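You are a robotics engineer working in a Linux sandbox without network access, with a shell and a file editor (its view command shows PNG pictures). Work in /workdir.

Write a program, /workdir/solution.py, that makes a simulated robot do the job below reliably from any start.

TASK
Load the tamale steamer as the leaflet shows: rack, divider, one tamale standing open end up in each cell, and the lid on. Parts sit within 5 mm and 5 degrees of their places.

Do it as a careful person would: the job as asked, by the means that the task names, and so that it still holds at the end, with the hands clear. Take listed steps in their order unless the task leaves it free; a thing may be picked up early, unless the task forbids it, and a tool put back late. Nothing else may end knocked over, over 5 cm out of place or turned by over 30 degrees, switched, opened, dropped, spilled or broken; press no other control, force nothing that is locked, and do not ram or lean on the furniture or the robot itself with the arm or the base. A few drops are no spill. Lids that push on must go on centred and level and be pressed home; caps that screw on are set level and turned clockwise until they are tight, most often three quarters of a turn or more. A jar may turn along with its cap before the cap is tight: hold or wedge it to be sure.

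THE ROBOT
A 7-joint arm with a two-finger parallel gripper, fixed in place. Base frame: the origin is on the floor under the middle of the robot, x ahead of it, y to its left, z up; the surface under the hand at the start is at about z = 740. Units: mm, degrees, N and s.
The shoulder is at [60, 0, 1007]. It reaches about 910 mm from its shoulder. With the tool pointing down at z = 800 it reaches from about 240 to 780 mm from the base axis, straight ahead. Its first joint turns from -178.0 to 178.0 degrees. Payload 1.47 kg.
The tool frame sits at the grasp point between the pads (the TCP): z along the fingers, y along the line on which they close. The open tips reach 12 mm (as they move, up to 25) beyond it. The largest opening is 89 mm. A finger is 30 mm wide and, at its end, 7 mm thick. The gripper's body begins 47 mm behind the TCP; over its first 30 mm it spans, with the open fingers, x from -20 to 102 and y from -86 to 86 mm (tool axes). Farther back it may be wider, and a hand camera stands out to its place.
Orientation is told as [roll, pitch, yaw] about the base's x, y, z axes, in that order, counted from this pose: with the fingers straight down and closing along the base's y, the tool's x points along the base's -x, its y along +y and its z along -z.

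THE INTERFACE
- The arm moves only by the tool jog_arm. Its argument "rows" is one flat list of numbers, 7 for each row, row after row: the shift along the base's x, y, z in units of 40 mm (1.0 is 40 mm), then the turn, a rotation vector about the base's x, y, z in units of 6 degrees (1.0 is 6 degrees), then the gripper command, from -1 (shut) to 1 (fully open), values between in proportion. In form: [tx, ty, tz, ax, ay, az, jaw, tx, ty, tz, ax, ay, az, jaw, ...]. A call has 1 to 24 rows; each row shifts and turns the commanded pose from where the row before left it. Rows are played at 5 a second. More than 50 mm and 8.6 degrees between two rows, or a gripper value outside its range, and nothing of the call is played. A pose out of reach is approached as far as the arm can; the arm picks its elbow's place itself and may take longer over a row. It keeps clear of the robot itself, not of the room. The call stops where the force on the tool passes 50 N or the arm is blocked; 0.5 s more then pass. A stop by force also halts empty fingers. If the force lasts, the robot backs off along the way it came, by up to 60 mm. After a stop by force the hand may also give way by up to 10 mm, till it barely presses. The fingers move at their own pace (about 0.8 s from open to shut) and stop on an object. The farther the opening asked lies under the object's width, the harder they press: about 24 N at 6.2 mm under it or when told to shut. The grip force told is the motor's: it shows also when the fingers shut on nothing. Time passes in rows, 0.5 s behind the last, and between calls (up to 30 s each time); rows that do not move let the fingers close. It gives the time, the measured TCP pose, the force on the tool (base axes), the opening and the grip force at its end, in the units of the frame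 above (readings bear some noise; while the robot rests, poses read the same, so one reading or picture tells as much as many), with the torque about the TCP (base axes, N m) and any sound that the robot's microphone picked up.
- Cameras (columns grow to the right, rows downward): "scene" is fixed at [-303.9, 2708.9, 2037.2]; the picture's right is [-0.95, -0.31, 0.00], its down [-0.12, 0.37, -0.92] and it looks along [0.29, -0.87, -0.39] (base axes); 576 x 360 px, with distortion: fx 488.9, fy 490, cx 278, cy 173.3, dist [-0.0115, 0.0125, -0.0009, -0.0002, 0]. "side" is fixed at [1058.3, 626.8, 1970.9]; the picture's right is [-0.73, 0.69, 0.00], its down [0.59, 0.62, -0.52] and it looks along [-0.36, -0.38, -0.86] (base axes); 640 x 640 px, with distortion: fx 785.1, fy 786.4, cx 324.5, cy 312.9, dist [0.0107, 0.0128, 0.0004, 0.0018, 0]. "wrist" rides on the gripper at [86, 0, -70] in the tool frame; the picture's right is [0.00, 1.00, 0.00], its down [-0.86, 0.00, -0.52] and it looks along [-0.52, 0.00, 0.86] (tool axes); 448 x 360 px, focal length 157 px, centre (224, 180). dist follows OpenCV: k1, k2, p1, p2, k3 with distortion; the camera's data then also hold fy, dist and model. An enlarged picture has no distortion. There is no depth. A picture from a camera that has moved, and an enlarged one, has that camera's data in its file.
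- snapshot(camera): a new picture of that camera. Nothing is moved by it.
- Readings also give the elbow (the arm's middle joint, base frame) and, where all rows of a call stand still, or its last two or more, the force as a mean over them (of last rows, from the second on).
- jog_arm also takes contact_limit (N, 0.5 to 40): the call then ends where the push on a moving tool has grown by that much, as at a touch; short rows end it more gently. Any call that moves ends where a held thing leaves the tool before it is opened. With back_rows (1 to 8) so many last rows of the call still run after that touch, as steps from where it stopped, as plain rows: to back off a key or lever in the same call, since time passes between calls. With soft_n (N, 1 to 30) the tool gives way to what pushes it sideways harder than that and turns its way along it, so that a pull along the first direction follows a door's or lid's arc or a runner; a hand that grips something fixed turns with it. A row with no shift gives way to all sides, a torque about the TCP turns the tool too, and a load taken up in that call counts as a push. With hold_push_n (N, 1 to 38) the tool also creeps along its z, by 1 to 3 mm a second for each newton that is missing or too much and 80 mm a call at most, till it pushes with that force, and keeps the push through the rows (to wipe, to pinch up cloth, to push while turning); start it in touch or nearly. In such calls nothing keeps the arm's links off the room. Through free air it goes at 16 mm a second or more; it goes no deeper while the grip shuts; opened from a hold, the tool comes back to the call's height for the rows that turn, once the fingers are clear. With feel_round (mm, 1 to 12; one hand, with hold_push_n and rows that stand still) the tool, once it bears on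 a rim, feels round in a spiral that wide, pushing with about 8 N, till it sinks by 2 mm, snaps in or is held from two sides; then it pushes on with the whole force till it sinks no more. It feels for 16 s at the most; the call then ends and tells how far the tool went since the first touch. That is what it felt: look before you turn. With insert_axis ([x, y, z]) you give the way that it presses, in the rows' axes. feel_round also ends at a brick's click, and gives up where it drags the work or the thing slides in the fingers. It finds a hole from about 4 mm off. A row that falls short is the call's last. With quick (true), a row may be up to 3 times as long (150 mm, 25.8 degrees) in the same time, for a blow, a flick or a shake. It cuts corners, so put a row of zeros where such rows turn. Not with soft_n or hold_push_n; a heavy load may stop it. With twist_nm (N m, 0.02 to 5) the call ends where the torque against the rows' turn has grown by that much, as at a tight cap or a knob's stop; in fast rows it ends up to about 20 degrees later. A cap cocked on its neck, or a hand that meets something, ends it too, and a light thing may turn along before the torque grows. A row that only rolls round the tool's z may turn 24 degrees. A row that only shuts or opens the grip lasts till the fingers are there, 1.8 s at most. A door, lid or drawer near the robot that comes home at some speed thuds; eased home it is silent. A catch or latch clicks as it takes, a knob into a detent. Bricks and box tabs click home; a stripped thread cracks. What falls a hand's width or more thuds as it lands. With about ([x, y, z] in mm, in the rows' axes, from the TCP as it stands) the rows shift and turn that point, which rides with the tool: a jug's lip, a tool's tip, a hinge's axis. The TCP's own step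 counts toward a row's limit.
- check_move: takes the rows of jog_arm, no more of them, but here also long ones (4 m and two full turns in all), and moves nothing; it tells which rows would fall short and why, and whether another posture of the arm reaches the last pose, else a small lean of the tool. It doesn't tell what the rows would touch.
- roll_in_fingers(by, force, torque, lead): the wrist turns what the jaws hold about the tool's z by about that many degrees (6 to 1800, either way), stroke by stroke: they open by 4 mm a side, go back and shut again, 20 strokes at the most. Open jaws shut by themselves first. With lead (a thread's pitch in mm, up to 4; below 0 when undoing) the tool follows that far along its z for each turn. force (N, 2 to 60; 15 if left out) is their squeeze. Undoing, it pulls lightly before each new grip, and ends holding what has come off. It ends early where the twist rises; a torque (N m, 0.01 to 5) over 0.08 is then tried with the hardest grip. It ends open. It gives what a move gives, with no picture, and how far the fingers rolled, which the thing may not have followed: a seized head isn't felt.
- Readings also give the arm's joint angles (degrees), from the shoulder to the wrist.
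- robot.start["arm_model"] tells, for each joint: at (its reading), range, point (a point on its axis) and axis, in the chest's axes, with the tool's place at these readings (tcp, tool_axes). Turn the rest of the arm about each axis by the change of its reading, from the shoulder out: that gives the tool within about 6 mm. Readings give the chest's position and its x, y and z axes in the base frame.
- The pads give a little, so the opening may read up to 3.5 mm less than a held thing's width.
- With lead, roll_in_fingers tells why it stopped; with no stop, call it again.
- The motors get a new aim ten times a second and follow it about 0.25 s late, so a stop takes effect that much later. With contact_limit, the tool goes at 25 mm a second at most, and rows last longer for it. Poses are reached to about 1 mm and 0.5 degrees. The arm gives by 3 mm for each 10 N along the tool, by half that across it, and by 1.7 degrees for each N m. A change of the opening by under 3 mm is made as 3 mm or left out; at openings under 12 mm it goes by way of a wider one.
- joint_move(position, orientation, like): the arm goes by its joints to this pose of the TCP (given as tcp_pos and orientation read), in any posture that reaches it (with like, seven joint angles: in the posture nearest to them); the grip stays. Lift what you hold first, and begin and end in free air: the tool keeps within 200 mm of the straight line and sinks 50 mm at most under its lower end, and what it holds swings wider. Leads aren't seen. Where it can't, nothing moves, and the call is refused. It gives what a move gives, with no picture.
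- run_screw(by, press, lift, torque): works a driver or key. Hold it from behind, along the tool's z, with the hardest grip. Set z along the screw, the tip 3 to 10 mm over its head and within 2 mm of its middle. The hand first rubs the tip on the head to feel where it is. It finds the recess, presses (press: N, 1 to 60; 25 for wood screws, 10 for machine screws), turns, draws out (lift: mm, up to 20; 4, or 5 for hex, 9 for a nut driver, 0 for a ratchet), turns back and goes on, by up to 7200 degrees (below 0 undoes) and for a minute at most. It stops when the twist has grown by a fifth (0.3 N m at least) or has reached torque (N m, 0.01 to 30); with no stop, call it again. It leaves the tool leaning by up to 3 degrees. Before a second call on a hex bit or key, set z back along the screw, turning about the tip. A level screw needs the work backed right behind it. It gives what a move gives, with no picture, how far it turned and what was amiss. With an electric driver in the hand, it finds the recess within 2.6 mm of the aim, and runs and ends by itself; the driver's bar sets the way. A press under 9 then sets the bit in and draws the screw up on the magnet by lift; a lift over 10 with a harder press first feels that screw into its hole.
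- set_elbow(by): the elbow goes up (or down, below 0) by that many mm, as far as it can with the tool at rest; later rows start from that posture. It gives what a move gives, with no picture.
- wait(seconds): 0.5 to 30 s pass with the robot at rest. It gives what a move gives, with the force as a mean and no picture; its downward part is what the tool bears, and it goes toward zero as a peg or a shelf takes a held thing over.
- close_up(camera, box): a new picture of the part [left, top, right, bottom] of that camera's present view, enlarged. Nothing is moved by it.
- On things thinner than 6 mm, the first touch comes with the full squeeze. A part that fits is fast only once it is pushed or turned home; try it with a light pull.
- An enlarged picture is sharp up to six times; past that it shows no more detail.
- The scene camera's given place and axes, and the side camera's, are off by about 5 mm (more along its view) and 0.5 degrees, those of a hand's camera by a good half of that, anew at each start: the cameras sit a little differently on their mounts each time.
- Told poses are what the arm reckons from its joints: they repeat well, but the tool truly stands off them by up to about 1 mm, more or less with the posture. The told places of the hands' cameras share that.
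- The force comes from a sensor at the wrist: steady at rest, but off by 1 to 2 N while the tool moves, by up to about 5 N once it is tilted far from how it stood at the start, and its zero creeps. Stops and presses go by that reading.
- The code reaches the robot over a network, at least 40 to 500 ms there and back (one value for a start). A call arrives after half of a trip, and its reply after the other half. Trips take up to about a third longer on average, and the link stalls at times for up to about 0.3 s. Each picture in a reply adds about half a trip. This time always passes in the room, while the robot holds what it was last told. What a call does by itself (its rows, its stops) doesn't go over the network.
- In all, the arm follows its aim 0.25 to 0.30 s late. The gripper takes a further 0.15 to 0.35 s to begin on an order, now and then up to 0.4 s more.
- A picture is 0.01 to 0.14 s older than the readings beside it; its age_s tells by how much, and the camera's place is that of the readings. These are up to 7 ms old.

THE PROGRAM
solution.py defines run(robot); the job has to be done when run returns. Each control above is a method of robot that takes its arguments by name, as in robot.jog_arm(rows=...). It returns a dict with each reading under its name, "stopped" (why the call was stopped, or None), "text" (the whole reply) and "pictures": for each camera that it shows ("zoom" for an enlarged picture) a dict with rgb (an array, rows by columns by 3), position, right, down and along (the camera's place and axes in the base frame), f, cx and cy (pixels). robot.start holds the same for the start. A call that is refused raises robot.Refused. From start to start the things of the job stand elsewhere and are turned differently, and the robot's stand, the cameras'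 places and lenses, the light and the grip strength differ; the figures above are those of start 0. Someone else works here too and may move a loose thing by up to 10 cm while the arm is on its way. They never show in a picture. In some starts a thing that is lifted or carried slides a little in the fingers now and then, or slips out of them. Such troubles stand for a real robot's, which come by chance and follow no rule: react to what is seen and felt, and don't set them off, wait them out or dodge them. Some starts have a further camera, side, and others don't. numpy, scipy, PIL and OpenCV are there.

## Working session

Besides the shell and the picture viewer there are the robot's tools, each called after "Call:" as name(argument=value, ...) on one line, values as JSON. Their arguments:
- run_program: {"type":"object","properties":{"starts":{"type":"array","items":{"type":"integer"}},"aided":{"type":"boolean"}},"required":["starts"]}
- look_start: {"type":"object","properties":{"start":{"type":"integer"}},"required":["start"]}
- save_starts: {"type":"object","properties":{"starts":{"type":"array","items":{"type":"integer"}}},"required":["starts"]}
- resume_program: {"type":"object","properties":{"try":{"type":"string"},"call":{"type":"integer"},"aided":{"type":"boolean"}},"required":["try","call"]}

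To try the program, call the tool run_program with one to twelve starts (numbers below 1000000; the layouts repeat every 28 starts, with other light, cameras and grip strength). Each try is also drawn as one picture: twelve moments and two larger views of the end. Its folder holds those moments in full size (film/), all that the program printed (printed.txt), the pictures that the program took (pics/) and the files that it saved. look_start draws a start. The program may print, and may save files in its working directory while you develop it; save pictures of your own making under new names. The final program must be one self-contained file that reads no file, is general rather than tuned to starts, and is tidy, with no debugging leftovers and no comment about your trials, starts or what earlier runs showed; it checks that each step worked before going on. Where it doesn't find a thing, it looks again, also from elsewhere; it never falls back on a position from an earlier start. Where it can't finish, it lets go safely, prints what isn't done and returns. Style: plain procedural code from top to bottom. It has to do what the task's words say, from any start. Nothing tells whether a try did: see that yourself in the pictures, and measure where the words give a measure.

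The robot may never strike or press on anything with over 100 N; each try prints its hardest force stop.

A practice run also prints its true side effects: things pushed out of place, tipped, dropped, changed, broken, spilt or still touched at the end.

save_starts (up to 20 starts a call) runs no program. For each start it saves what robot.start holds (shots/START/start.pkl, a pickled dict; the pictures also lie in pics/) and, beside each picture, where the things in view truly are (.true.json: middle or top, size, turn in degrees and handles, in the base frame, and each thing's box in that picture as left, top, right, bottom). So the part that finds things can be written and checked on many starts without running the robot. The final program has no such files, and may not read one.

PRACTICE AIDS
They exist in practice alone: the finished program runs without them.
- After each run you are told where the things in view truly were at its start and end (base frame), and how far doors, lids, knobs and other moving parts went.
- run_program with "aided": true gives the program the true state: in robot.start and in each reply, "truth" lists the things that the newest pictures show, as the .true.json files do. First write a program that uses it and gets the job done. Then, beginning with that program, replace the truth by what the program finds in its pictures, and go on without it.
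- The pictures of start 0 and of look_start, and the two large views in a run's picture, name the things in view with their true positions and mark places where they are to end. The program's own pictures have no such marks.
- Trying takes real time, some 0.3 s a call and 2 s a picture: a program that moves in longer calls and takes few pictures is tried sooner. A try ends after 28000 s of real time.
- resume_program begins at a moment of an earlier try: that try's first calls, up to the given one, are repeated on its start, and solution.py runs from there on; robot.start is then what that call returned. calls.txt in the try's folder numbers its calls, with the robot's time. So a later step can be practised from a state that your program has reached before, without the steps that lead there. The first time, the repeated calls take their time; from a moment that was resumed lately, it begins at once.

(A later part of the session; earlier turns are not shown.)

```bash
            scores = min(gap, 8) + np.minimum(gaps, 3 * margin) + merits - 0.02 * wrists[0] - 0.04 * wrists[1:]
            options += [(score, grasp, goal) for score, goal in zip(scores[gaps > margin], goals[gaps > margin])]
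        if options:
            return max(options, key=lambda option: option[0])[1:]
    return None


def free_on_board(world, name, poses, margin):
    """Those of the poses in which a tamale is well clear of the other things, and its gaps there."""
    spheres, poses = load_spheres("tamale"), np.array(poses)
    gaps = gap_to_things(world, apply(poses, spheres[:, :3]), spheres[:, 3], (name, "board", "table"))
    return poses[gaps > margin], gaps[gaps > margin]


def plan_standing_up(world, name):
    """A tamale is stood up on the board, where it can then be taken from above."""
    board, steps = world["things"]["board"], range(-120, 121, 40)
    goals, gaps = free_on_board(world, name, [board @ upright(x, y, BOARD_HEIGHT + TAMALE_LENGTH / 2, yaw)
                                              for x in steps for y in steps for yaw in range(0, 360, 20)], 20)
    next_gaps = [hand_room(world, name, goals @ grasp, 55, 80) for grasp in end_grasps()[0][::2]]
    gaps = np.minimum(gaps, np.maximum(*next_gaps))
    merits = np.minimum(gaps, 35) - 0.03 * np.linalg.norm(goals[:, :2, 3] - world["things"][name][:2, 3], axis=1)
    return plan(world, name, side_grasps((70, 75, 80, 85, 90)), goals[gaps > 10], merits[gaps > 10], 12)


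def plan_laying_down(world, name):
    """A tamale that can't be stood up as it lies is laid on the board, within easy reach, open end away."""
    board, height = world["things"]["board"], BOARD_HEIGHT + TAMALE_THICKNESS / 2
    for rolls, rise in (((0, 180), 0), ((90, 270), 7)):
        goals, gaps = free_on_board(world, name, [board @ lying(x, y, height + rise, yaw, 0, roll) for roll in rolls
                                                  for x in range(-90, 91, 20) for y in range(-120, 121, 20)
                                                  for yaw in (0, 25)], 14)
        reaches = np.linalg.norm(goals[:, :2, 3] - SHOULDER[:2], axis=1)
        leans = (80, 90, 70, 100, 110, -90, -80, -100, -70, -110, 55, 125)
        if choice := plan(world, name, side_grasps(leans), goals, np.minimum(gaps, 30) - np.abs(reaches - 520) / 10, 4):
            return choice
    return None


def plan_tamale(world, name):
    """An upright tamale goes into the first free cell, or is set right in its own; any other is stood up first."""
    pose = world["things"][name]
    if tilt(pose) > 35:
        return plan_standing_up(world, name) or plan_laying_down(world, name)
    others = [world["things"][other] for other in tamales(world) if other != name]
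    free = [cell for cell in range(CELLS) if all(apart(seats(world, "tamale", [cell])[0], other) > 35 for other in others)]
    own = [cell for cell in free if apart(seats(world, "tamale", [cell])[0], pose) < 25]
    return plan(world, name, end_grasps(), seats(world, "tamale", (own + free)[:1]), np.array([8, 0]), 1)


def plan_move(world, name):
    kind = kind_of(name)
    if kind == "tamale":
        return plan_tamale(world, name)
    return plan(world, name, part_grasps(kind), seats(world, kind), 0, 3)


# ---------------------------------------------------------------- handling

def best_opening(world, name, tool, width):
    """The opening that leaves the fingers most room between a thing and its neighbours."""
    return max((width + extra for extra in (30, 22, 15, 10, 5.5)),
               key=lambda opening: min((opening - width) / 2, room(world, [tool], opening, [name])[0]))


def pinch_gently(world, width):
    """Closes on a tamale just firmly enough to carry it: a hard grip would crush it."""
    opening, squeeze = world["opening"], world["squeeze"][width]
    for _ in range(4):
        set_opening(world, width - squeeze)
        if 2.8 < world["grip force"] < 8.5:
            world["squeeze"][width] = squeeze
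            return
        squeeze += np.clip((5 - world["grip force"]) / 2.5, -2, 1.2)
        set_opening(world, opening)
    raise Mishap("the tamale can't be gripped gently")


def pick_up(world, name, grasp):
    kind, pose = kind_of(name), world["things"][name]
    tool, width = pose @ grasp, width_in(kind, grasp)
    opening = best_opening(world, name, tool, width)
    travel(world, backed_off(tool, 80))
    set_opening(world, opening)
    if jog(world, tool, 8, contact_limit=3):
        raise Mishap(f"the fingers touched something on their way to the {kind}")
    if apart(inspect(world, name, pose), pose) > 5:
        raise Mishap(f"the {kind} has moved")
    if kind == "tamale":
        pinch_gently(world, width)
    else:
        set_opening(world, 0)
        if abs(world["opening"] - width + 1) > 3:
            set_opening(world, opening)
            raise Mishap(f"the fingers missed the {kind}")
    world.update(held=name, grip=inv(grasp), home=world["things"].pop(name))
    if jog(world, raised(world["aim"], headroom(world, kind, pose)), 15):
        raise Mishap(f"the {kind} caught on something")


def lower(world, goal):
    """Lowers the carried thing until it is borne. Returns how far above the goal it came to rest."""
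    tool = goal @ inv(world["grip"])
    touch = {"tamale": 2.5, "rack": 4, "divider": 8, "lid": 6}[kind_of(world["held"])]
    if not jog(world, raised(tool, 7), 8, contact_limit=touch):
        jog(world, raised(tool, -7), 1.2, contact_limit=touch)
    return world["tool"][2, 3] - tool[2, 3]


def let_go(world, goal):
    name, width = world["held"], width_in(kind_of(world["held"]), inv(world["grip"]))
    world["things"][name], world["held"] = goal, None
    set_opening(world, best_opening(world, name, world["tool"], width))
    if jog(world, backed_off(world["tool"], 90), 15):
        raise Mishap("the hand caught on something")


def put_down(world, goal):
    kind = kind_of(world["held"])
    above = raised(goal, headroom(world, kind, goal))
    travel(world, above @ inv(world["grip"]))
    for _ in range(3):
        inspect_grip(world)
        if in_pot(world, goal):
            inspect_pot(world)
        travel(world, above @ inv(world["grip"]))
        if lower(world, goal) < 4.5:
            return let_go(world, goal)
        jog(world, above @ inv(world["grip"]), 15)
    raise Mishap(f"the {kind} doesn't go down into its place")


def move(world, name, choice):
    """Looks at a thing from close by, takes it where the plan says, and measures it if it is then in the pot."""
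    travel(world, backed_off(world["things"][name] @ choice[0], 80))
    world["things"][name] = inspect(world, name, world["things"][name])
    if not (choice := plan_move(world, name)):
        raise Mishap(f"the {kind_of(name)} can't be taken as it lies")
    grasp, goal = choice
    pick_up(world, name, grasp)
    put_down(world, goal)
    if in_pot(world, goal):
        world["things"][name] = inspect(world, name, goal)


def back_off(world):
    """After a mishap: returns what is held to where it came from, and takes the hand clear."""
    if world["held"]:
        jog(world, raised(world["tool"], 15), 15)
        try:
            put_down(world, world["home"])
        except Mishap:
            if world["held"]:
                jog(world, raised(world["tool"], -250), 5, contact_limit=4)
                let_go(world, world["tool"] @ world["grip"])
    jog(world, backed_off(world["tool"], np.clip(TABLE_Z + 260 - world["tool"][2, 3], 0, 150)), 20)
    set_opening(world, FULL_OPENING)


# ---------------------------------------------------------------- the job

def fit_part(world, name):
    """Puts the rack, the divider or the lid in its place."""
    for _ in range(3):
        if not (choice := plan_move(world, name)):
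            raise Mishap(f"the {name} can't be taken as it lies")
        move(world, name, choice)
        if seated(world, name):
            world["packed"].append(name)
            return
    raise Mishap(f"the {name} doesn't sit right")


def fill_cells(world):
    """Stands a tamale in each cell. Strays go first, then the one that is upright, then the nearest."""
    for _ in range(4 * CELLS):
        if sum(seated(world, name) for name in tamales(world)) == CELLS:
            look_into_pot(world)
            if sum(seated(world, name) for name in tamales(world)) == CELLS:
                return
        poses = {name: world["things"][name] for name in tamales(world) if not seated(world, name)}
        for name in sorted(poses, key=lambda name: (not in_pot(world, poses[name]), -round(poses[name][2, 3] / 25),
                                                    np.linalg.norm(poses[name][:2, 3]))):
            if choice := plan_move(world, name):
                move(world, name, choice)
                break
        else:
            raise Mishap("no tamale is left that can be taken" if poses else "a tamale is missing")
        if len(tamales(world)) < CELLS:
            find_everything(world)
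    raise Mishap("the tamales don't stay in their places")


def persist(world, step, *arguments, tries=6):
    """Does a step; after each mishap it backs off, finds everything anew and goes on from there."""
    for attempt in range(tries):
        try:
            if attempt and step not in (calibrate, find_everything):
                find_everything(world)
            return step(world, *arguments)
        except (Mishap, world["robot"].Refused) as mishap:
            print(f"Mishap: {mishap}.")
            back_off(world)
    raise Mishap("it went wrong too often")


def run(robot):
    world = {"robot": robot, "arm": read_arm_model(robot.start), "things": {}, "packed": [], "held": None, "jaw": 1.0,
             "mount": np.zeros(6), "white": None, "seen": 0, "surveys": 0,
             "squeeze": {TAMALE_WIDTH: 4.0, TAMALE_THICKNESS: 3.5}}
    note(world, robot.start)
    picture = robot.start["pictures"]["wrist"]
    world["lens"] = {**camera_of(picture), "size": np.array(picture["rgb"].shape[1::-1])}
    world["lens"]["camera"] = inv(world["tool"]) @ world["lens"]["camera"]
    left = ["rack", "divider", "tamales", "lid"]
    try:
        jog(world, raised(world["tool"], max(0, TABLE_Z + 360 - world["tool"][2, 3])))
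        persist(world, calibrate)
        persist(world, find_everything)
        while left:
            if left[0] == "tamales":
                persist(world, fill_cells, tries=12)
            else:
                persist(world, fit_part, left[0])
            left.pop(0)
        jog(world, raised(world["tool"], 60))
        print("The steamer is loaded.")
    except (Mishap, robot.Refused) as mishap:
        print(f"Stopped, as {mishap}. Not done: {', '.join(left)}.")
E
cat > src/dev_tail.py <<'E'


# ======================================================== development logging (not part of the final program)
import pickle, time, sys, traceback
_LOG=[]; _F=open('trace.txt','w'); _W={}
def _p(*a): print(*a,file=_F,flush=True)
def _truth(truth):
    out={}; k=0
    for t in truth or []:
        x,y,z=t['centre']; yaw=t['yaw']; n=t['name'].split()[-1]; f=t['foot_top_z'][0]
        if n=='tamale': out[f'tamale {k}']=upright(x,y,z,yaw)@turn('x',-t['tilt']); k+=1
        elif n=='divider': out[n]=upright(x,y,f,yaw+180)@shift(-4.35,0,0)
        elif n in('pot','rack','lid'): out[n]=upright(x,y,f,yaw)
    return out
class _Proxy:
    def __init__(s,r): s.r=r; s.start=r.start; s.Refused=r.Refused; s.n=0; s.truth=None
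    def __getattr__(s,name):
        def call(**k):
            s.n+=1
            try: r=getattr(s.r,name)(**k)
            except s.Refused as e: _p(s.n,name,'REFUSED',e); raise
            w=_W['w']; who=sys._getframe(1); chain=[]
            while who and len(chain)<3:
                if who.f_code.co_name not in('<lambda>','call','_wrapped','close_up','photograph'): chain.append(who.f_code.co_name)
                who=who.f_back
            if name=='close_up':
                s.truth=r.get('truth'); _LOG.append(dict(n=s.n,tag='<'.join(chain),pic=r['pictures']['zoom'],tool=w['tool'],w=w['opening'],truth=s.truth,held=w['held'],grip=w.get('grip'),things=dict(w['things']),mount=w['mount'],white=w['white'],packed=list(w['packed']),fits=[]))
                _p(s.n,'PIC',len(_LOG)-1,_LOG[-1]['tag'])
            else:
                _p(s.n,f"{r['time_s']:.1f}",'<'.join(chain),r['tcp_pos'],r['orientation'],'F',r['wrist_force'],'w',r['grip_width'],r['finger_force'],f"cmd {(w['jaw']+1)*44.4:.1f}",'q',np.round(r['joint angles']).astype(int).tolist(),(r['stopped'] or '')[:60],*[l for l in r['text'].split('\n') if any(x in l for x in('heard','leant','slid'))])
            return r
        return call
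_best_fit=best_fit
def best_fit(views,kind,*a,**k):
    t0=time.process_time(); pose,q=_best_fit(views,kind,*a,**k); who=sys._getframe(1).f_code.co_name; s=''
    T=[v for n,v in _truth(_W['w']['robot'].truth).items() if kind_of(n)==kind]
    if T:
        t=min(T,key=lambda v:np.linalg.norm(v[:3,3]-pose[:3,3])); ax=2 if tilt(t)>45 else 0
        per={'divider':CELL_ANGLE,'lid':1e-3}.get(kind,180 if ax==0 else 360)
        s=f"err {np.round(pose[:3,3]-t[:3,3],1).tolist()} yaw {wrap(heading(pose[:,ax])-heading(t[:,ax]),per):.1f} tilt {tilt(pose):.1f}/{tilt(t):.0f}"
    if who!='sweep_table' or q>SWEEPS[kind][3]*.8: _p('    fit',who,kind,f'q {q:.2f}',np.round(pose[:3,3],1).tolist(),s,f'{time.process_time()-t0:.1f}s')
    if _LOG: _LOG[-1]['fits'].append((who,kind,pose,q))
    return pose,q
_plan_move=plan_move
def plan_move(world,name):
    t0=time.process_time(); c=_plan_move(world,name)
    _p('    plan',name,c and (np.round(c[1][:3,3]).tolist(),'tilt',round(tilt(c[1])),'lean',round(180-tilt(c[0]))),f'{time.process_time()-t0:.1f}s'); return c
_note=note
def note(world,reply,aim=None): _W['w']=world; return _note(world,reply,aim)
_back_off=back_off
def back_off(world): _p('MISHAP',sys.exc_info()[1]); return _back_off(world)
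_run=run
def run(robot):
    try: _run(_Proxy(robot))
    except Exception: traceback.print_exc(file=sys.stdout)
    _p('mount',_W['w']['mount'].round(2),'white',_W['w']['white'],_W['w']['squeeze']); pickle.dump(_LOG,open('log.pkl','wb'))
E
cat > mk.sh <<'E'
#!/bin/bash
cd /workdir; cat src/[0-9]*.py ${1:+$@} > solution.py; python3 -m py_compile solution.py && wc -l solution.py
E
chmod +x mk.sh; ./mk.sh src/dev_tail.py
sed -i "s/def V(e,mount=np.zeros(6)): .*/def V(e,mount=None): return dict(read_view(dict(mount=e.get('mount',np.zeros(6)) if mount is None else mount,tool=e['tool'],opening=e['w']),e['pic']),rgb=e['pic']['rgb'])/; s/apply(pose,outline_from(view,kind,pose))/outline(view,kind,pose)/" dev.py
cat > /tmp/t.py <<'E'
exec(open('/workdir/dev.py').read())
_b=best_fit
for run in RUNS[int(sys.argv[1])::2]:
    E=[e for e in load(run) if e['tag']=='survey']; views=[V(e) for e in E]; t0=time.time()
    w=dict(things={k:sweep_table(views,k) for k in('pot','rack','board','leaflet')},seen=0); t1=time.time()
    deck = apply(w["things"]["rack"], circle(66, RACK_DECK, 24)); sh=np.hstack([sample(v["yellow"], project(v, deck)) for v in views]); w['white']=np.median(sh[sh!=0]); Q=[]
    def best_fit(*a,**k):
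        p,q=_b(*a,**k); Q.append(f"{q:.2f}/{husk_share(w,views,p):.2f}"); return p,q
    find_flat_tamales(w,views); best_fit=_b; T={}
    for i,e in enumerate(E): T.update({f'{n} {i}':p for n,p in truth_things(e['truth']).items() if 'tamale' in n})
    d=np.array([diff(w['things'][n],near(T,w['things'][n])) for n in tamales(w)])
    print(run,f"white {w['white']:.2f}",len(d),np.abs(d).max(0).round(0),*Q,f'{t1-t0:.0f}s {time.time()-t1:.0f}s',stray_husk(w,views,[]) is not None)
E
export OMP_NUM_THREADS=1 OPENBLAS_NUM_THREADS=1; python3 /tmp/t.py 0 > /tmp/o0 2>&1 & python3 /tmp/t.py 1 > /tmp/o1 2>&1; wait; cat /tmp/o0 /tmp/o1
```

```text
1258 solution.py
009_start8 white 0.01 6 [7. 1. 2. 0. 1. 0.] 0.53/0.97 0.63/0.98 0.51/0.96 0.60/0.98 0.51/0.94 0.58/0.96 0.40/0.75 0.40/0.75 8s 11s True
010_start2 white 0.02 1 [9. 1. 2. 0. 1. 0.] 0.49/0.97 0.50/0.97 0.50/0.96 0.54/0.93 0.47/0.95 0.50/0.97 0.40/0.93 0.50/0.96 0.46/0.94 0.48/0.96 0.48/0.97 0.46/0.94 0.27/0.54 9s 14s True
011_start10 white 0.03 5 [4. 1. 1. 0. 1. 0.] 0.54/0.94 0.55/0.95 0.52/0.92 0.51/0.90 0.49/0.92 0.50/0.92 0.47/0.86 0.49/0.92 0.47/0.86 6s 10s True
011_start12 white 0.02 3 [4. 1. 5. 0. 2. 0.] 0.49/0.96 0.54/0.96 0.49/0.95 0.48/0.94 0.53/0.97 0.51/0.93 0.40/0.74 0.49/0.95 0.50/0.96 0.40/0.74 0.48/0.94 0.49/0.96 8s 14s True
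011_start3 white 0.01 7 [1. 1. 3. 0. 1. 0.] 0.57/0.95 0.61/0.97 0.56/0.95 0.51/0.92 0.60/0.96 0.55/0.95 0.57/0.96 7s 7s True
011_start4 white 0.03 2 [4. 1. 1. 0. 0. 0.] 0.48/0.93 0.52/0.96 0.49/0.93 0.41/0.86 0.53/0.96 0.40/0.77 0.39/0.81 0.48/0.93 0.41/0.86 0.36/0.87 0.49/0.93 0.34/0.68 0.40/0.77 7s 14s True
Traceback (most recent call last):
  File "/tmp/t.py", line 12, in <module>
    print(run,f"white {w['white']:.2f}",len(d),np.abs(d).max(0).round(0),*Q,f'{t1-t0:.0f}s {time.time()-t1:.0f}s',stray_husk(w,views,[]) is not None)
                                               ~~~~~~~~~~~~~^^^
ValueError: zero-size array to reduction operation maximum which has no identity
009_start1 white 0.05 5 [3. 1. 3. 0. 1. 0.] 0.58/0.96 0.63/0.98 0.58/0.94 0.55/0.95 0.60/0.98 0.44/0.78 0.47/0.79 0.47/0.79 0.44/0.78 7s 13s True
011_start0 white 0.01 5 [1. 0. 3. 0. 0. 0.] 0.60/0.96 0.57/0.96 0.59/0.91 0.62/0.95 0.43/0.75 0.54/0.89 0.48/0.79 0.43/0.75 0.48/0.79 8s 10s True
011_start11 white -0.01 3 [2. 0. 1. 0. 1. 0.] 0.48/0.89 0.53/0.90 0.50/0.86 0.55/0.91 0.53/0.85 0.46/0.79 0.43/0.69 0.43/0.69 0.50/0.86 0.46/0.79 0.48/0.89 7s 12s True
011_start13 white 0.01 6 [1. 0. 2. 0. 0. 0.] 0.52/0.95 0.60/0.98 0.55/0.95 0.61/0.99 0.55/0.91 0.61/0.98 0.43/0.70 0.28/0.23 8s 10s True
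Traceback (most recent call last):
  File "/tmp/t.py", line 12, in <module>
    print(run,f"white {w['white']:.2f}",len(d),np.abs(d).max(0).round(0),*Q,f'{t1-t0:.0f}s {time.time()-t1:.0f}s',stray_husk(w,views,[]) is not None)
                                               ~~~~~~~~~~~~~^^^
ValueError: zero-size array to reduction operation maximum which has no identity
```

```bash
cd /workdir && wc -l src/*.py && cat src/10_head.py src/20_arm.py
```

```text
  132 src/10_head.py
  213 src/20_arm.py
  103 src/30_shapes.py
  163 src/40_vision.py
  294 src/50_finding.py
  297 src/60_job.py
  165 src/dev_aided.py
   56 src/dev_tail.py
 1423 total
"""Loads the tamale steamer: rack, divider, seven upright tamales, lid.

Only the wrist camera is used. Things are found by fitting their outlines to the edges in its
pictures. A tamale is first stood up on the board, then taken from above and lowered into its cell.
Poses are 4 x 4 matrices in the base frame; lengths are in mm and angles in degrees.
"""
import cv2
import numpy as np
from numpy.linalg import inv
from scipy.optimize import least_squares
from scipy.spatial import ConvexHull
from scipy.spatial.transform import Rotation

# Sizes of the things; heights count from each thing's own foot.
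TABLE_Z = 740.0
POT_RADIUS, POT_BORE, POT_HEIGHT, POT_FLOOR = 96.6, 92.6, 158.0, 4.0
HANDLE_REACH, HANDLE_HEIGHT, HANDLE_RADIUS = 124.0, 139.5, 4.5
RACK_RADIUS, RACK_DECK, RACK_HEIGHT, POST_RADIUS = 90.2, 26.0, 148.0, 7.0
RACK_HOLE_RADIUS, RACK_HOLE_RINGS = 2.9, ((21.6, 8), (39.6, 14), (57.6, 20), (75.6, 26))
VANE_RADIUS, VANE_HEIGHT, VANE_HALF = 88.4, 64.0, 1.25
TUBE_RADIUS, TUBE_BORE, TUBE_HEIGHT = 12.3, 7.3, 110.0
LID_RADIUS, LID_LIP, LID_EDGE, LID_HEIGHT = 99.0, 8.0, 9.6, 53.0
KNOB_RADIUS, KNOB_EDGE = 16.8, 49.5
TAMALE_WIDTH, TAMALE_THICKNESS, TAMALE_LENGTH = 47.0, 33.0, 114.0
BOARD_HALF_X, BOARD_HALF_Y, BOARD_HEIGHT = 155.0, 160.0, 12.0
LEAFLET_HALF_WIDTH, LEAFLET_DEPTH, LEAFLET_HEIGHT = 212.0, 148.0, 265.0

# A tamale's husk and tie as ovals (z, half width, half thickness, y), and its frayed rim.
HUSK_SECTIONS = ((-55.3, 19.8, 12.3, -2.8), (-48.2, 22.6, 16.2, -1.3), (-30.0, 23.9, 17.2, -1.0),
                 (0.0, 24.0, 17.0, -0.7), (25.0, 23.1, 14.6, -0.5), (50.0, 20.0, 13.0, 0.0))
TIE, TIE_HALF = (-12.9, 25.4, 18.1, -0.6), 2.0
RIM_HALF_WIDTHS = (19.6, 18.4, 17.2, 19.7, 19.2, 19.7, 20.1, 18.7, 17.8, 18.5, 17.5, 20.4, 20.5, 20.8, 20.9, 19.7, 19.2, 21.2,
                   21.1, 22.0, 21.7, 19.4, 19.7, 17.4, 19.8, 19.9, 19.8, 20.0, 18.8, 17.2, 18.2, 18.3, 19.3, 20.6, 19.9)
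RIM_HEIGHTS = (58.9, 55.2, 52.1, 56.0, 58.7, 57.4, 54.3, 52.4, 53.3, 55.8, 58.3, 58.5, 55.6, 52.7, 52.2, 56.7, 58.7, 52.0,
               53.0, 58.7, 56.4, 52.1, 52.6, 56.3, 58.1, 58.3, 55.5, 53.4, 52.2, 54.4, 57.6, 58.8, 56.3, 52.4, 54.6)

CELLS = 7
CELL_ANGLE = 360.0 / CELLS
CELL_RADIUS = 64.0

FULL_OPENING = 88.8
SHOULDER = np.array([60.0, 0.0, 0.0])


class Mishap(Exception):
    """A step went wrong; a fresh look may mend it."""


# ---------------------------------------------------------------- poses

def shift(x, y, z):
    pose = np.eye(4)
    pose[:3, 3] = x, y, z
    return pose


def turn(axis, degrees):
    pose = np.eye(4)
    pose[:3, :3] = Rotation.from_euler(axis, degrees, degrees=True).as_matrix()
    return pose


def upright(x, y, z, yaw):
    return shift(x, y, z) @ turn("z", yaw)


def hand_down(yaw=0.0, lean=0.0):
    """Fingers down, the camera's side towards yaw; a positive lean raises the camera."""
    return turn("z", yaw) @ turn("y", -lean) @ np.diag([1.0, -1.0, -1.0, 1.0])


def lying(x, y, z, yaw, pitch=0.0, roll=0.0):
    """A tamale on its side with its open end towards yaw."""
    return upright(x, y, z, yaw) @ turn("y", 90 - pitch) @ turn("z", roll - 90)


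def raised(pose, height):
    return shift(0, 0, height) @ pose


def apply(pose, points):
    """Points (n x 3) carried by one pose or by a stack of poses."""
    return points @ np.swapaxes(pose[..., :3, :3], -1, -2) + pose[..., None, :3, 3]


def heading(vector):
    return np.degrees(np.arctan2(vector[1], vector[0]))


def tilt(pose):
    return np.degrees(np.arccos(np.clip(pose[2, 2], -1, 1)))


def wrap(angle, period=360.0):
    return (angle + period / 2) % period - period / 2


def bearing(pose):
    """The direction of a pose from the shoulder."""
    return heading(pose[:3, 3] - SHOULDER)


def apart(pose, other):
    """Level distance between two poses."""
    return np.linalg.norm(pose[:2, 3] - other[:2, 3])


def mismatch(pose, other):
    """Distance and angle between two poses."""
    return (np.linalg.norm(pose[:3, 3] - other[:3, 3]),
            np.degrees(Rotation.from_matrix(pose[:3, :3] @ other[:3, :3].T).magnitude()))


def nudge(pose, step):
    """The pose shifted and turned along and about its own axes."""
    change = shift(*step[:3])
    change[:3, :3] = Rotation.from_rotvec(step[3:], degrees=True).as_matrix()
    return pose @ change


def circle(radius, z, count):
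    angles = np.arange(count) * 2 * np.pi / count
    return np.column_stack([radius * np.cos(angles), radius * np.sin(angles), np.full(count, float(z))])


def grid(reach, step, axes=((1, 0, 0), (0, 1, 0))):
    """Offsets that fill a disc in the plane of two axes."""
    steps = np.arange(-(reach // step), reach // step + 1) * step
    pairs = np.stack(np.meshgrid(steps, steps), -1).reshape(-1, 2)
    return pairs[np.hypot(*pairs.T) <= reach] @ np.array(axes, float)


# ---------------------------------------------------------------- the arm's kinematics

def read_arm_model(start):
    model = start["arm_model"]
    chest = np.eye(4)
    chest[:3, :3] = np.transpose(start["chest axes"])
    chest[:3, 3] = start["chest position"]
    axes = np.array(model["axis"]) @ chest[:3, :3].T
    tool = np.eye(4)
    tool[:3, :3] = Rotation.from_matrix(np.transpose(model["tool_axes"])).as_matrix()
    tool[:3, 3] = model["tcp"]
    return {"at": np.array(model["at"]), "range": np.array(model["range"]), "tool": chest @ tool,
            "points": apply(chest, np.array(model["point"])),
            "axes": axes / np.linalg.norm(axes, axis=1, keepdims=True)}


def forward(arm, joints):
    """Tool poses, and a point and the direction of each joint's axis, for n x 7 joint angles."""
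    chain = np.tile(np.eye(4), (len(joints), 1, 1))
    points, axes = [], []
    for point, axis, angle in zip(arm["points"], arm["axes"], np.radians(joints - arm["at"]).T):
        points.append(chain[:, :3, :3] @ point + chain[:, :3, 3])
        axes.append(chain[:, :3, :3] @ axis)
        link = np.tile(np.eye(4), (len(joints), 1, 1))
        link[:, :3, :3] = Rotation.from_rotvec(angle[:, None] * axis).as_matrix()
        link[:, :3, 3] = point - link[:, :3, :3] @ point
        chain = chain @ link
    return chain @ arm["tool"], np.stack(points, 1), np.stack(axes, 1)


def inverse(arm, poses):
    """Joint angles for a stack of tool poses, and which of the poses are in easy reach.

    The elbow stays up and the wrist is bent so that its bulk lies above the tool's axis.
    """
    poses = np.array(poses)
    wrist = poses[:, :3, 3] - 250 * poses[:, :3, 2] - arm["points"][0]
    joints = np.tile([0.0, 25.0, 0.0, 90.0, 0.0, 70.0, 0.0], (len(poses), 1))
    joints[:, 0] = heading(wrist.T)
    for joint, column in ((4, 2), (6, 0)):
        tools, _, axes = forward(arm, joints)
        axis, have, want = axes[:, joint], tools[:, :3, column], poses[:, :3, column]
        along = (have * axis).sum(1) * (want * axis).sum(1)
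        joints[:, joint] = np.degrees(np.arctan2((np.cross(have, want) * axis).sum(1), (have * want).sum(1) - along))
    free = [0, 1, 3, 4, 5, 6]
    for _ in range(25):
        tools, points, axes = forward(arm, joints)
        twist = Rotation.from_matrix(poses[:, :3, :3] @ np.swapaxes(tools[:, :3, :3], 1, 2)).as_rotvec()
        error = np.hstack([(poses[:, :3, 3] - tools[:, :3, 3]) / 300, twist])
        columns = np.concatenate([np.cross(axes, tools[:, None, :3, 3] - points) / 300, axes], 2)[:, free]
        step = np.linalg.solve(columns @ np.swapaxes(columns, 1, 2) + 1e-3 * np.eye(6), columns @ error[..., None])
        step = np.degrees(step[..., 0])
        joints[:, free] += step / np.maximum(1, np.abs(step).max(1, keepdims=True) / 25)
        joints = np.clip(wrap(joints), [-120, -45, 0, 36, -180, 15, -180], [120, 105, 0, 155, 180, 130, 180])
    inside = ((joints > arm["range"][:, 0] + 6) & (joints < arm["range"][:, 1] - 6)).all(1)
    return joints, inside & (np.linalg.norm(error, axis=1) < 2e-3)


# ---------------------------------------------------------------- clearance

def tip_reach(opening):
    """How far the fingertips stand out beyond the TCP."""
    return np.interp(opening, [0, 35, 47, 62, 75, FULL_OPENING], [25, 25, 23.5, 21, 17, 12])


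def hand_spheres(opening):
    """Spheres (x, y, z, radius; tool frame) that cover the fingers, the gripper's body and the camera."""
    tip, half = tip_reach(opening), opening / 2
    apex = np.interp(opening, [0, 35, 62, FULL_OPENING], [50, 62, 72, 80])
    spheres = [(0, 0, -150, 40), (0, 0, -190, 42), (0, 0, -235, 44), (-42, 0, -104, 27), (90, 0, -78, 21),
               (55, 0, -105, 10)]
    for side in (-1, 1):
        spheres += [(x, side * (half + 3.5), tip - back, 3.5) for x in (-12, 0, 12) for back in (3.5, 15, 28)]
        spheres += [(0, side * (half + 6), tip - back, 8) for back in (18, 30)]
        spheres += [(x, side * (half + 10), tip - 47, 8) for x in (-7, 7)]
        spheres += [(0, side * (apex + half + 10) / 2, tip - 63, 10), (0, side * apex, tip - 80, 10),
                    (0, side * 28, -70, 27), (0, side * 22, -110, 33), (0, side * 45, -160, 12)]
    return np.array(spheres + [(0, 0, -70, 25)], float)


def load_spheres(kind):
    """Spheres that cover a carried thing, in its own frame."""
    if kind == "tamale":
        return np.array([(x, 0, z, 16.5) for x in (-7, 7) for z in (-40, -20, 0, 20, 40)])
    radius, top = {"rack": (RACK_RADIUS, RACK_DECK), "divider": (VANE_RADIUS, VANE_HEIGHT),
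                   "lid": (LID_RADIUS, LID_EDGE)}[kind]
    rings = [circle(r, z, 24) for r in (radius - 5, radius / 2) for z in (5, top - 5)]
    return np.column_stack([np.vstack(rings), np.full(96, 5.0)])


# Blocks that cover each thing, in its own frame: x, half length, half width, rounding, bottom, top, wall.
BLOCKS = {
    "pot": [(0, 0, 0, POT_RADIUS, 0, POT_HEIGHT, POT_RADIUS - POT_BORE),
            (-112, 8, 27, 9, 130, 146, np.inf), (112, 8, 27, 9, 130, 146, np.inf)],
    "rack": [(0, 0, 0, RACK_RADIUS, 0, RACK_DECK, np.inf), (0, 0, 0, POST_RADIUS, 0, RACK_HEIGHT, np.inf)],
    "divider": [(0, 0, 0, VANE_RADIUS, 0, VANE_HEIGHT, np.inf), (0, 0, 0, TUBE_RADIUS, 0, TUBE_HEIGHT, np.inf)],
    "lid": [(0, 0, 0, LID_RADIUS, 0, 18, np.inf), (0, 0, 0, 55, 0, 27, np.inf),
            (0, 0, 0, KNOB_RADIUS, 0, LID_HEIGHT, np.inf)],
    "tamale": [(0, 7, 0, 16.5, -57, 20, np.inf), (0, 8, 0, 14.5, 20, 58, np.inf)],
    "board": [(0, BOARD_HALF_X, BOARD_HALF_Y, 0, 0, BOARD_HEIGHT, np.inf)],
    "leaflet": [(LEAFLET_DEPTH * k / 8 + 30, 30, LEAFLET_HALF_WIDTH, 0, 0, LEAFLET_HEIGHT * (k + 1) / 8, np.inf)
                for k in range(8)]}


def kind_of(name):
    return name.split()[0]


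def gap_to_things(world, centres, radii, ignore=()):
    """For each set of spheres (centres: n x m x 3), the least gap to the table and the things on it."""
    gap = centres[..., 2] - (0 if "table" in ignore else TABLE_Z)
    for name, pose in world["things"].items():
        if name in ignore:
            continue
        x, y, z = np.moveaxis(apply(inv(pose), centres), -1, 0)
        for middle, length, width, rounding, bottom, top, wall in BLOCKS[kind_of(name)]:
            along, across = np.abs(x - middle) - length, np.abs(y) - width
            side = np.hypot(np.maximum(along, 0), np.maximum(across, 0)) + np.minimum(np.maximum(along, across), 0)
            side, end = np.maximum(side - rounding, rounding - side - wall), np.maximum(z - top, bottom - z)
            outside = np.hypot(np.maximum(side, 0), np.maximum(end, 0))
            gap = np.minimum(gap, outside + np.minimum(np.maximum(side, end), 0))
    return (gap - radii).min(-1)


def clearance(world, joints, opening, load=None, ignore=()):
    """The least gap of the arm, the hand and its load (kind, pose in the tool frame) in each posture."""
    tools, points, axes = forward(world["arm"], joints)
    spheres = hand_spheres(opening)
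    if load:
        carried = load_spheres(load[0])
        spheres = np.vstack([spheres, np.column_stack([apply(load[1], carried[:, :3]), carried[:, 3]])])
    elbow, wrist = points[:, 3], points[:, 4]
    links = [wrist, wrist + 55 * axes[:, 5], wrist - 55 * axes[:, 5], wrist - 90 * axes[:, 4],
             wrist - 180 * axes[:, 4], (elbow + wrist) / 2, elbow]
    centres = np.concatenate([apply(tools, spheres[:, :3]), np.stack(links, 1)], 1)
    return gap_to_things(world, centres, np.r_[spheres[:, 3], 50, 46, 46, 60, 55, 55, 70], ignore)


def room(world, poses, opening, ignore=()):
    """The clearance at each of the tool poses; -inf where one is out of reach."""
    gaps = np.full(len(poses), -np.inf)
    if len(poses):
        joints, reached = inverse(world["arm"], poses)
        if reached.any():
            gaps[reached] = clearance(world, joints[reached], opening, ignore=ignore)
    return gaps


# ---------------------------------------------------------------- moving

def note(world, reply, aim=None):
    """Keeps the robot's newest readings and the pose that it is told to hold. Tells whether it was stopped."""
    world["tool"] = shift(*reply["tcp_pos"]) @ turn("xyz", reply["orientation"]) @ np.diag([-1.0, 1.0, -1.0, 1.0])
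    world["joints"] = np.array(reply["joint angles"])
    world["opening"], world["grip force"] = reply["grip_width"], reply["finger_force"]
    stopped = reply.get("stopped") or ""
    world["aim"] = world["tool"] if aim is None or stopped else aim
    if world["held"] and ("left the tool" in stopped or world["opening"] < 5):
        kind, world["held"] = kind_of(world["held"]), None
        raise Mishap(f"the {kind} slipped out of the fingers")
    return bool(stopped)


def jog(world, goal, step=30.0, **options):
    """Moves the tool straight to a pose, step mm a row. Tells whether it was stopped on the way."""
    way = goal[:3, 3] - world["aim"][:3, 3]
    twist = Rotation.from_matrix(goal[:3, :3] @ world["aim"][:3, :3].T).as_rotvec(degrees=True)
    count = int(max(1, np.ceil(np.linalg.norm(way) / step), np.ceil(np.linalg.norm(twist) / 5)))
    row = [*(way / count / 40).tolist(), *(twist / count / 6).tolist(), world["jaw"]]
    for done in range(0, count, 24):
        if note(world, world["robot"].jog_arm(rows=row * min(24, count - done), **options), goal):
            return True
    return False


def set_opening(world, opening):
    world["jaw"] = float(np.clip(2 * opening / FULL_OPENING - 1, -1, 1))
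    note(world, world["robot"].jog_arm(rows=[0, 0, 0, 0, 0, 0, world["jaw"]] * 3), world["aim"])


def clear_route(world, end):
    """Postures that lead to the end posture, rising on the way as far as is needed to clear everything."""
    start, load = world["joints"], world["held"] and (kind_of(world["held"]), world["grip"])
    enough = min(20, clearance(world, np.array([start, end]), world["opening"], load).min() - 2)
    lifts = [(a, b) for a in range(0, 41, 5) for b in range(0, 41, 5)]
    for lift in sorted(lifts, key=lambda lift: sum(lift) + max(lift)):
        vias = [joints + by * np.array([0, -1, 0, 0, 0, np.cos(np.radians(joints[4])), 0])
                for joints, by in zip((start, end), lift) if by]
        route = [start, *vias, end]
        path = np.vstack([np.linspace(a, b, 4 + int(np.abs(b - a).max() / 2)) for a, b in zip(route, route[1:])])
        if clearance(world, path, world["opening"], load).min() >= enough:
            return np.array(route[1:])
    raise Mishap("there is no clear way for the arm")


def travel(world, goal):
    """Takes the tool to a pose through free air: straight if it is near, else by the joints."""
    distance, angle = mismatch(goal, world["aim"])
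    if distance < 25 and angle < 12:
        stopped = distance + angle > 0.3 and jog(world, goal, 8)
    else:
        (end,), (reached,) = inverse(world["arm"], [goal])
        if not reached:
            raise Mishap("a place is out of the arm's reach")
        route, stopped = clear_route(world, end), False
        for joints, pose in zip(route, [*forward(world["arm"], route)[0][:-1], goal]):
            angles = Rotation.from_matrix(pose[:3, :3] @ np.diag([-1.0, 1.0, -1.0])).as_euler("xyz", degrees=True)
            stopped = stopped or note(world, world["robot"].joint_move(
                position=pose[:3, 3].tolist(), orientation=angles.tolist(), like=joints.tolist()), pose)
    if stopped:
        raise Mishap("the arm was stopped on its way")
```

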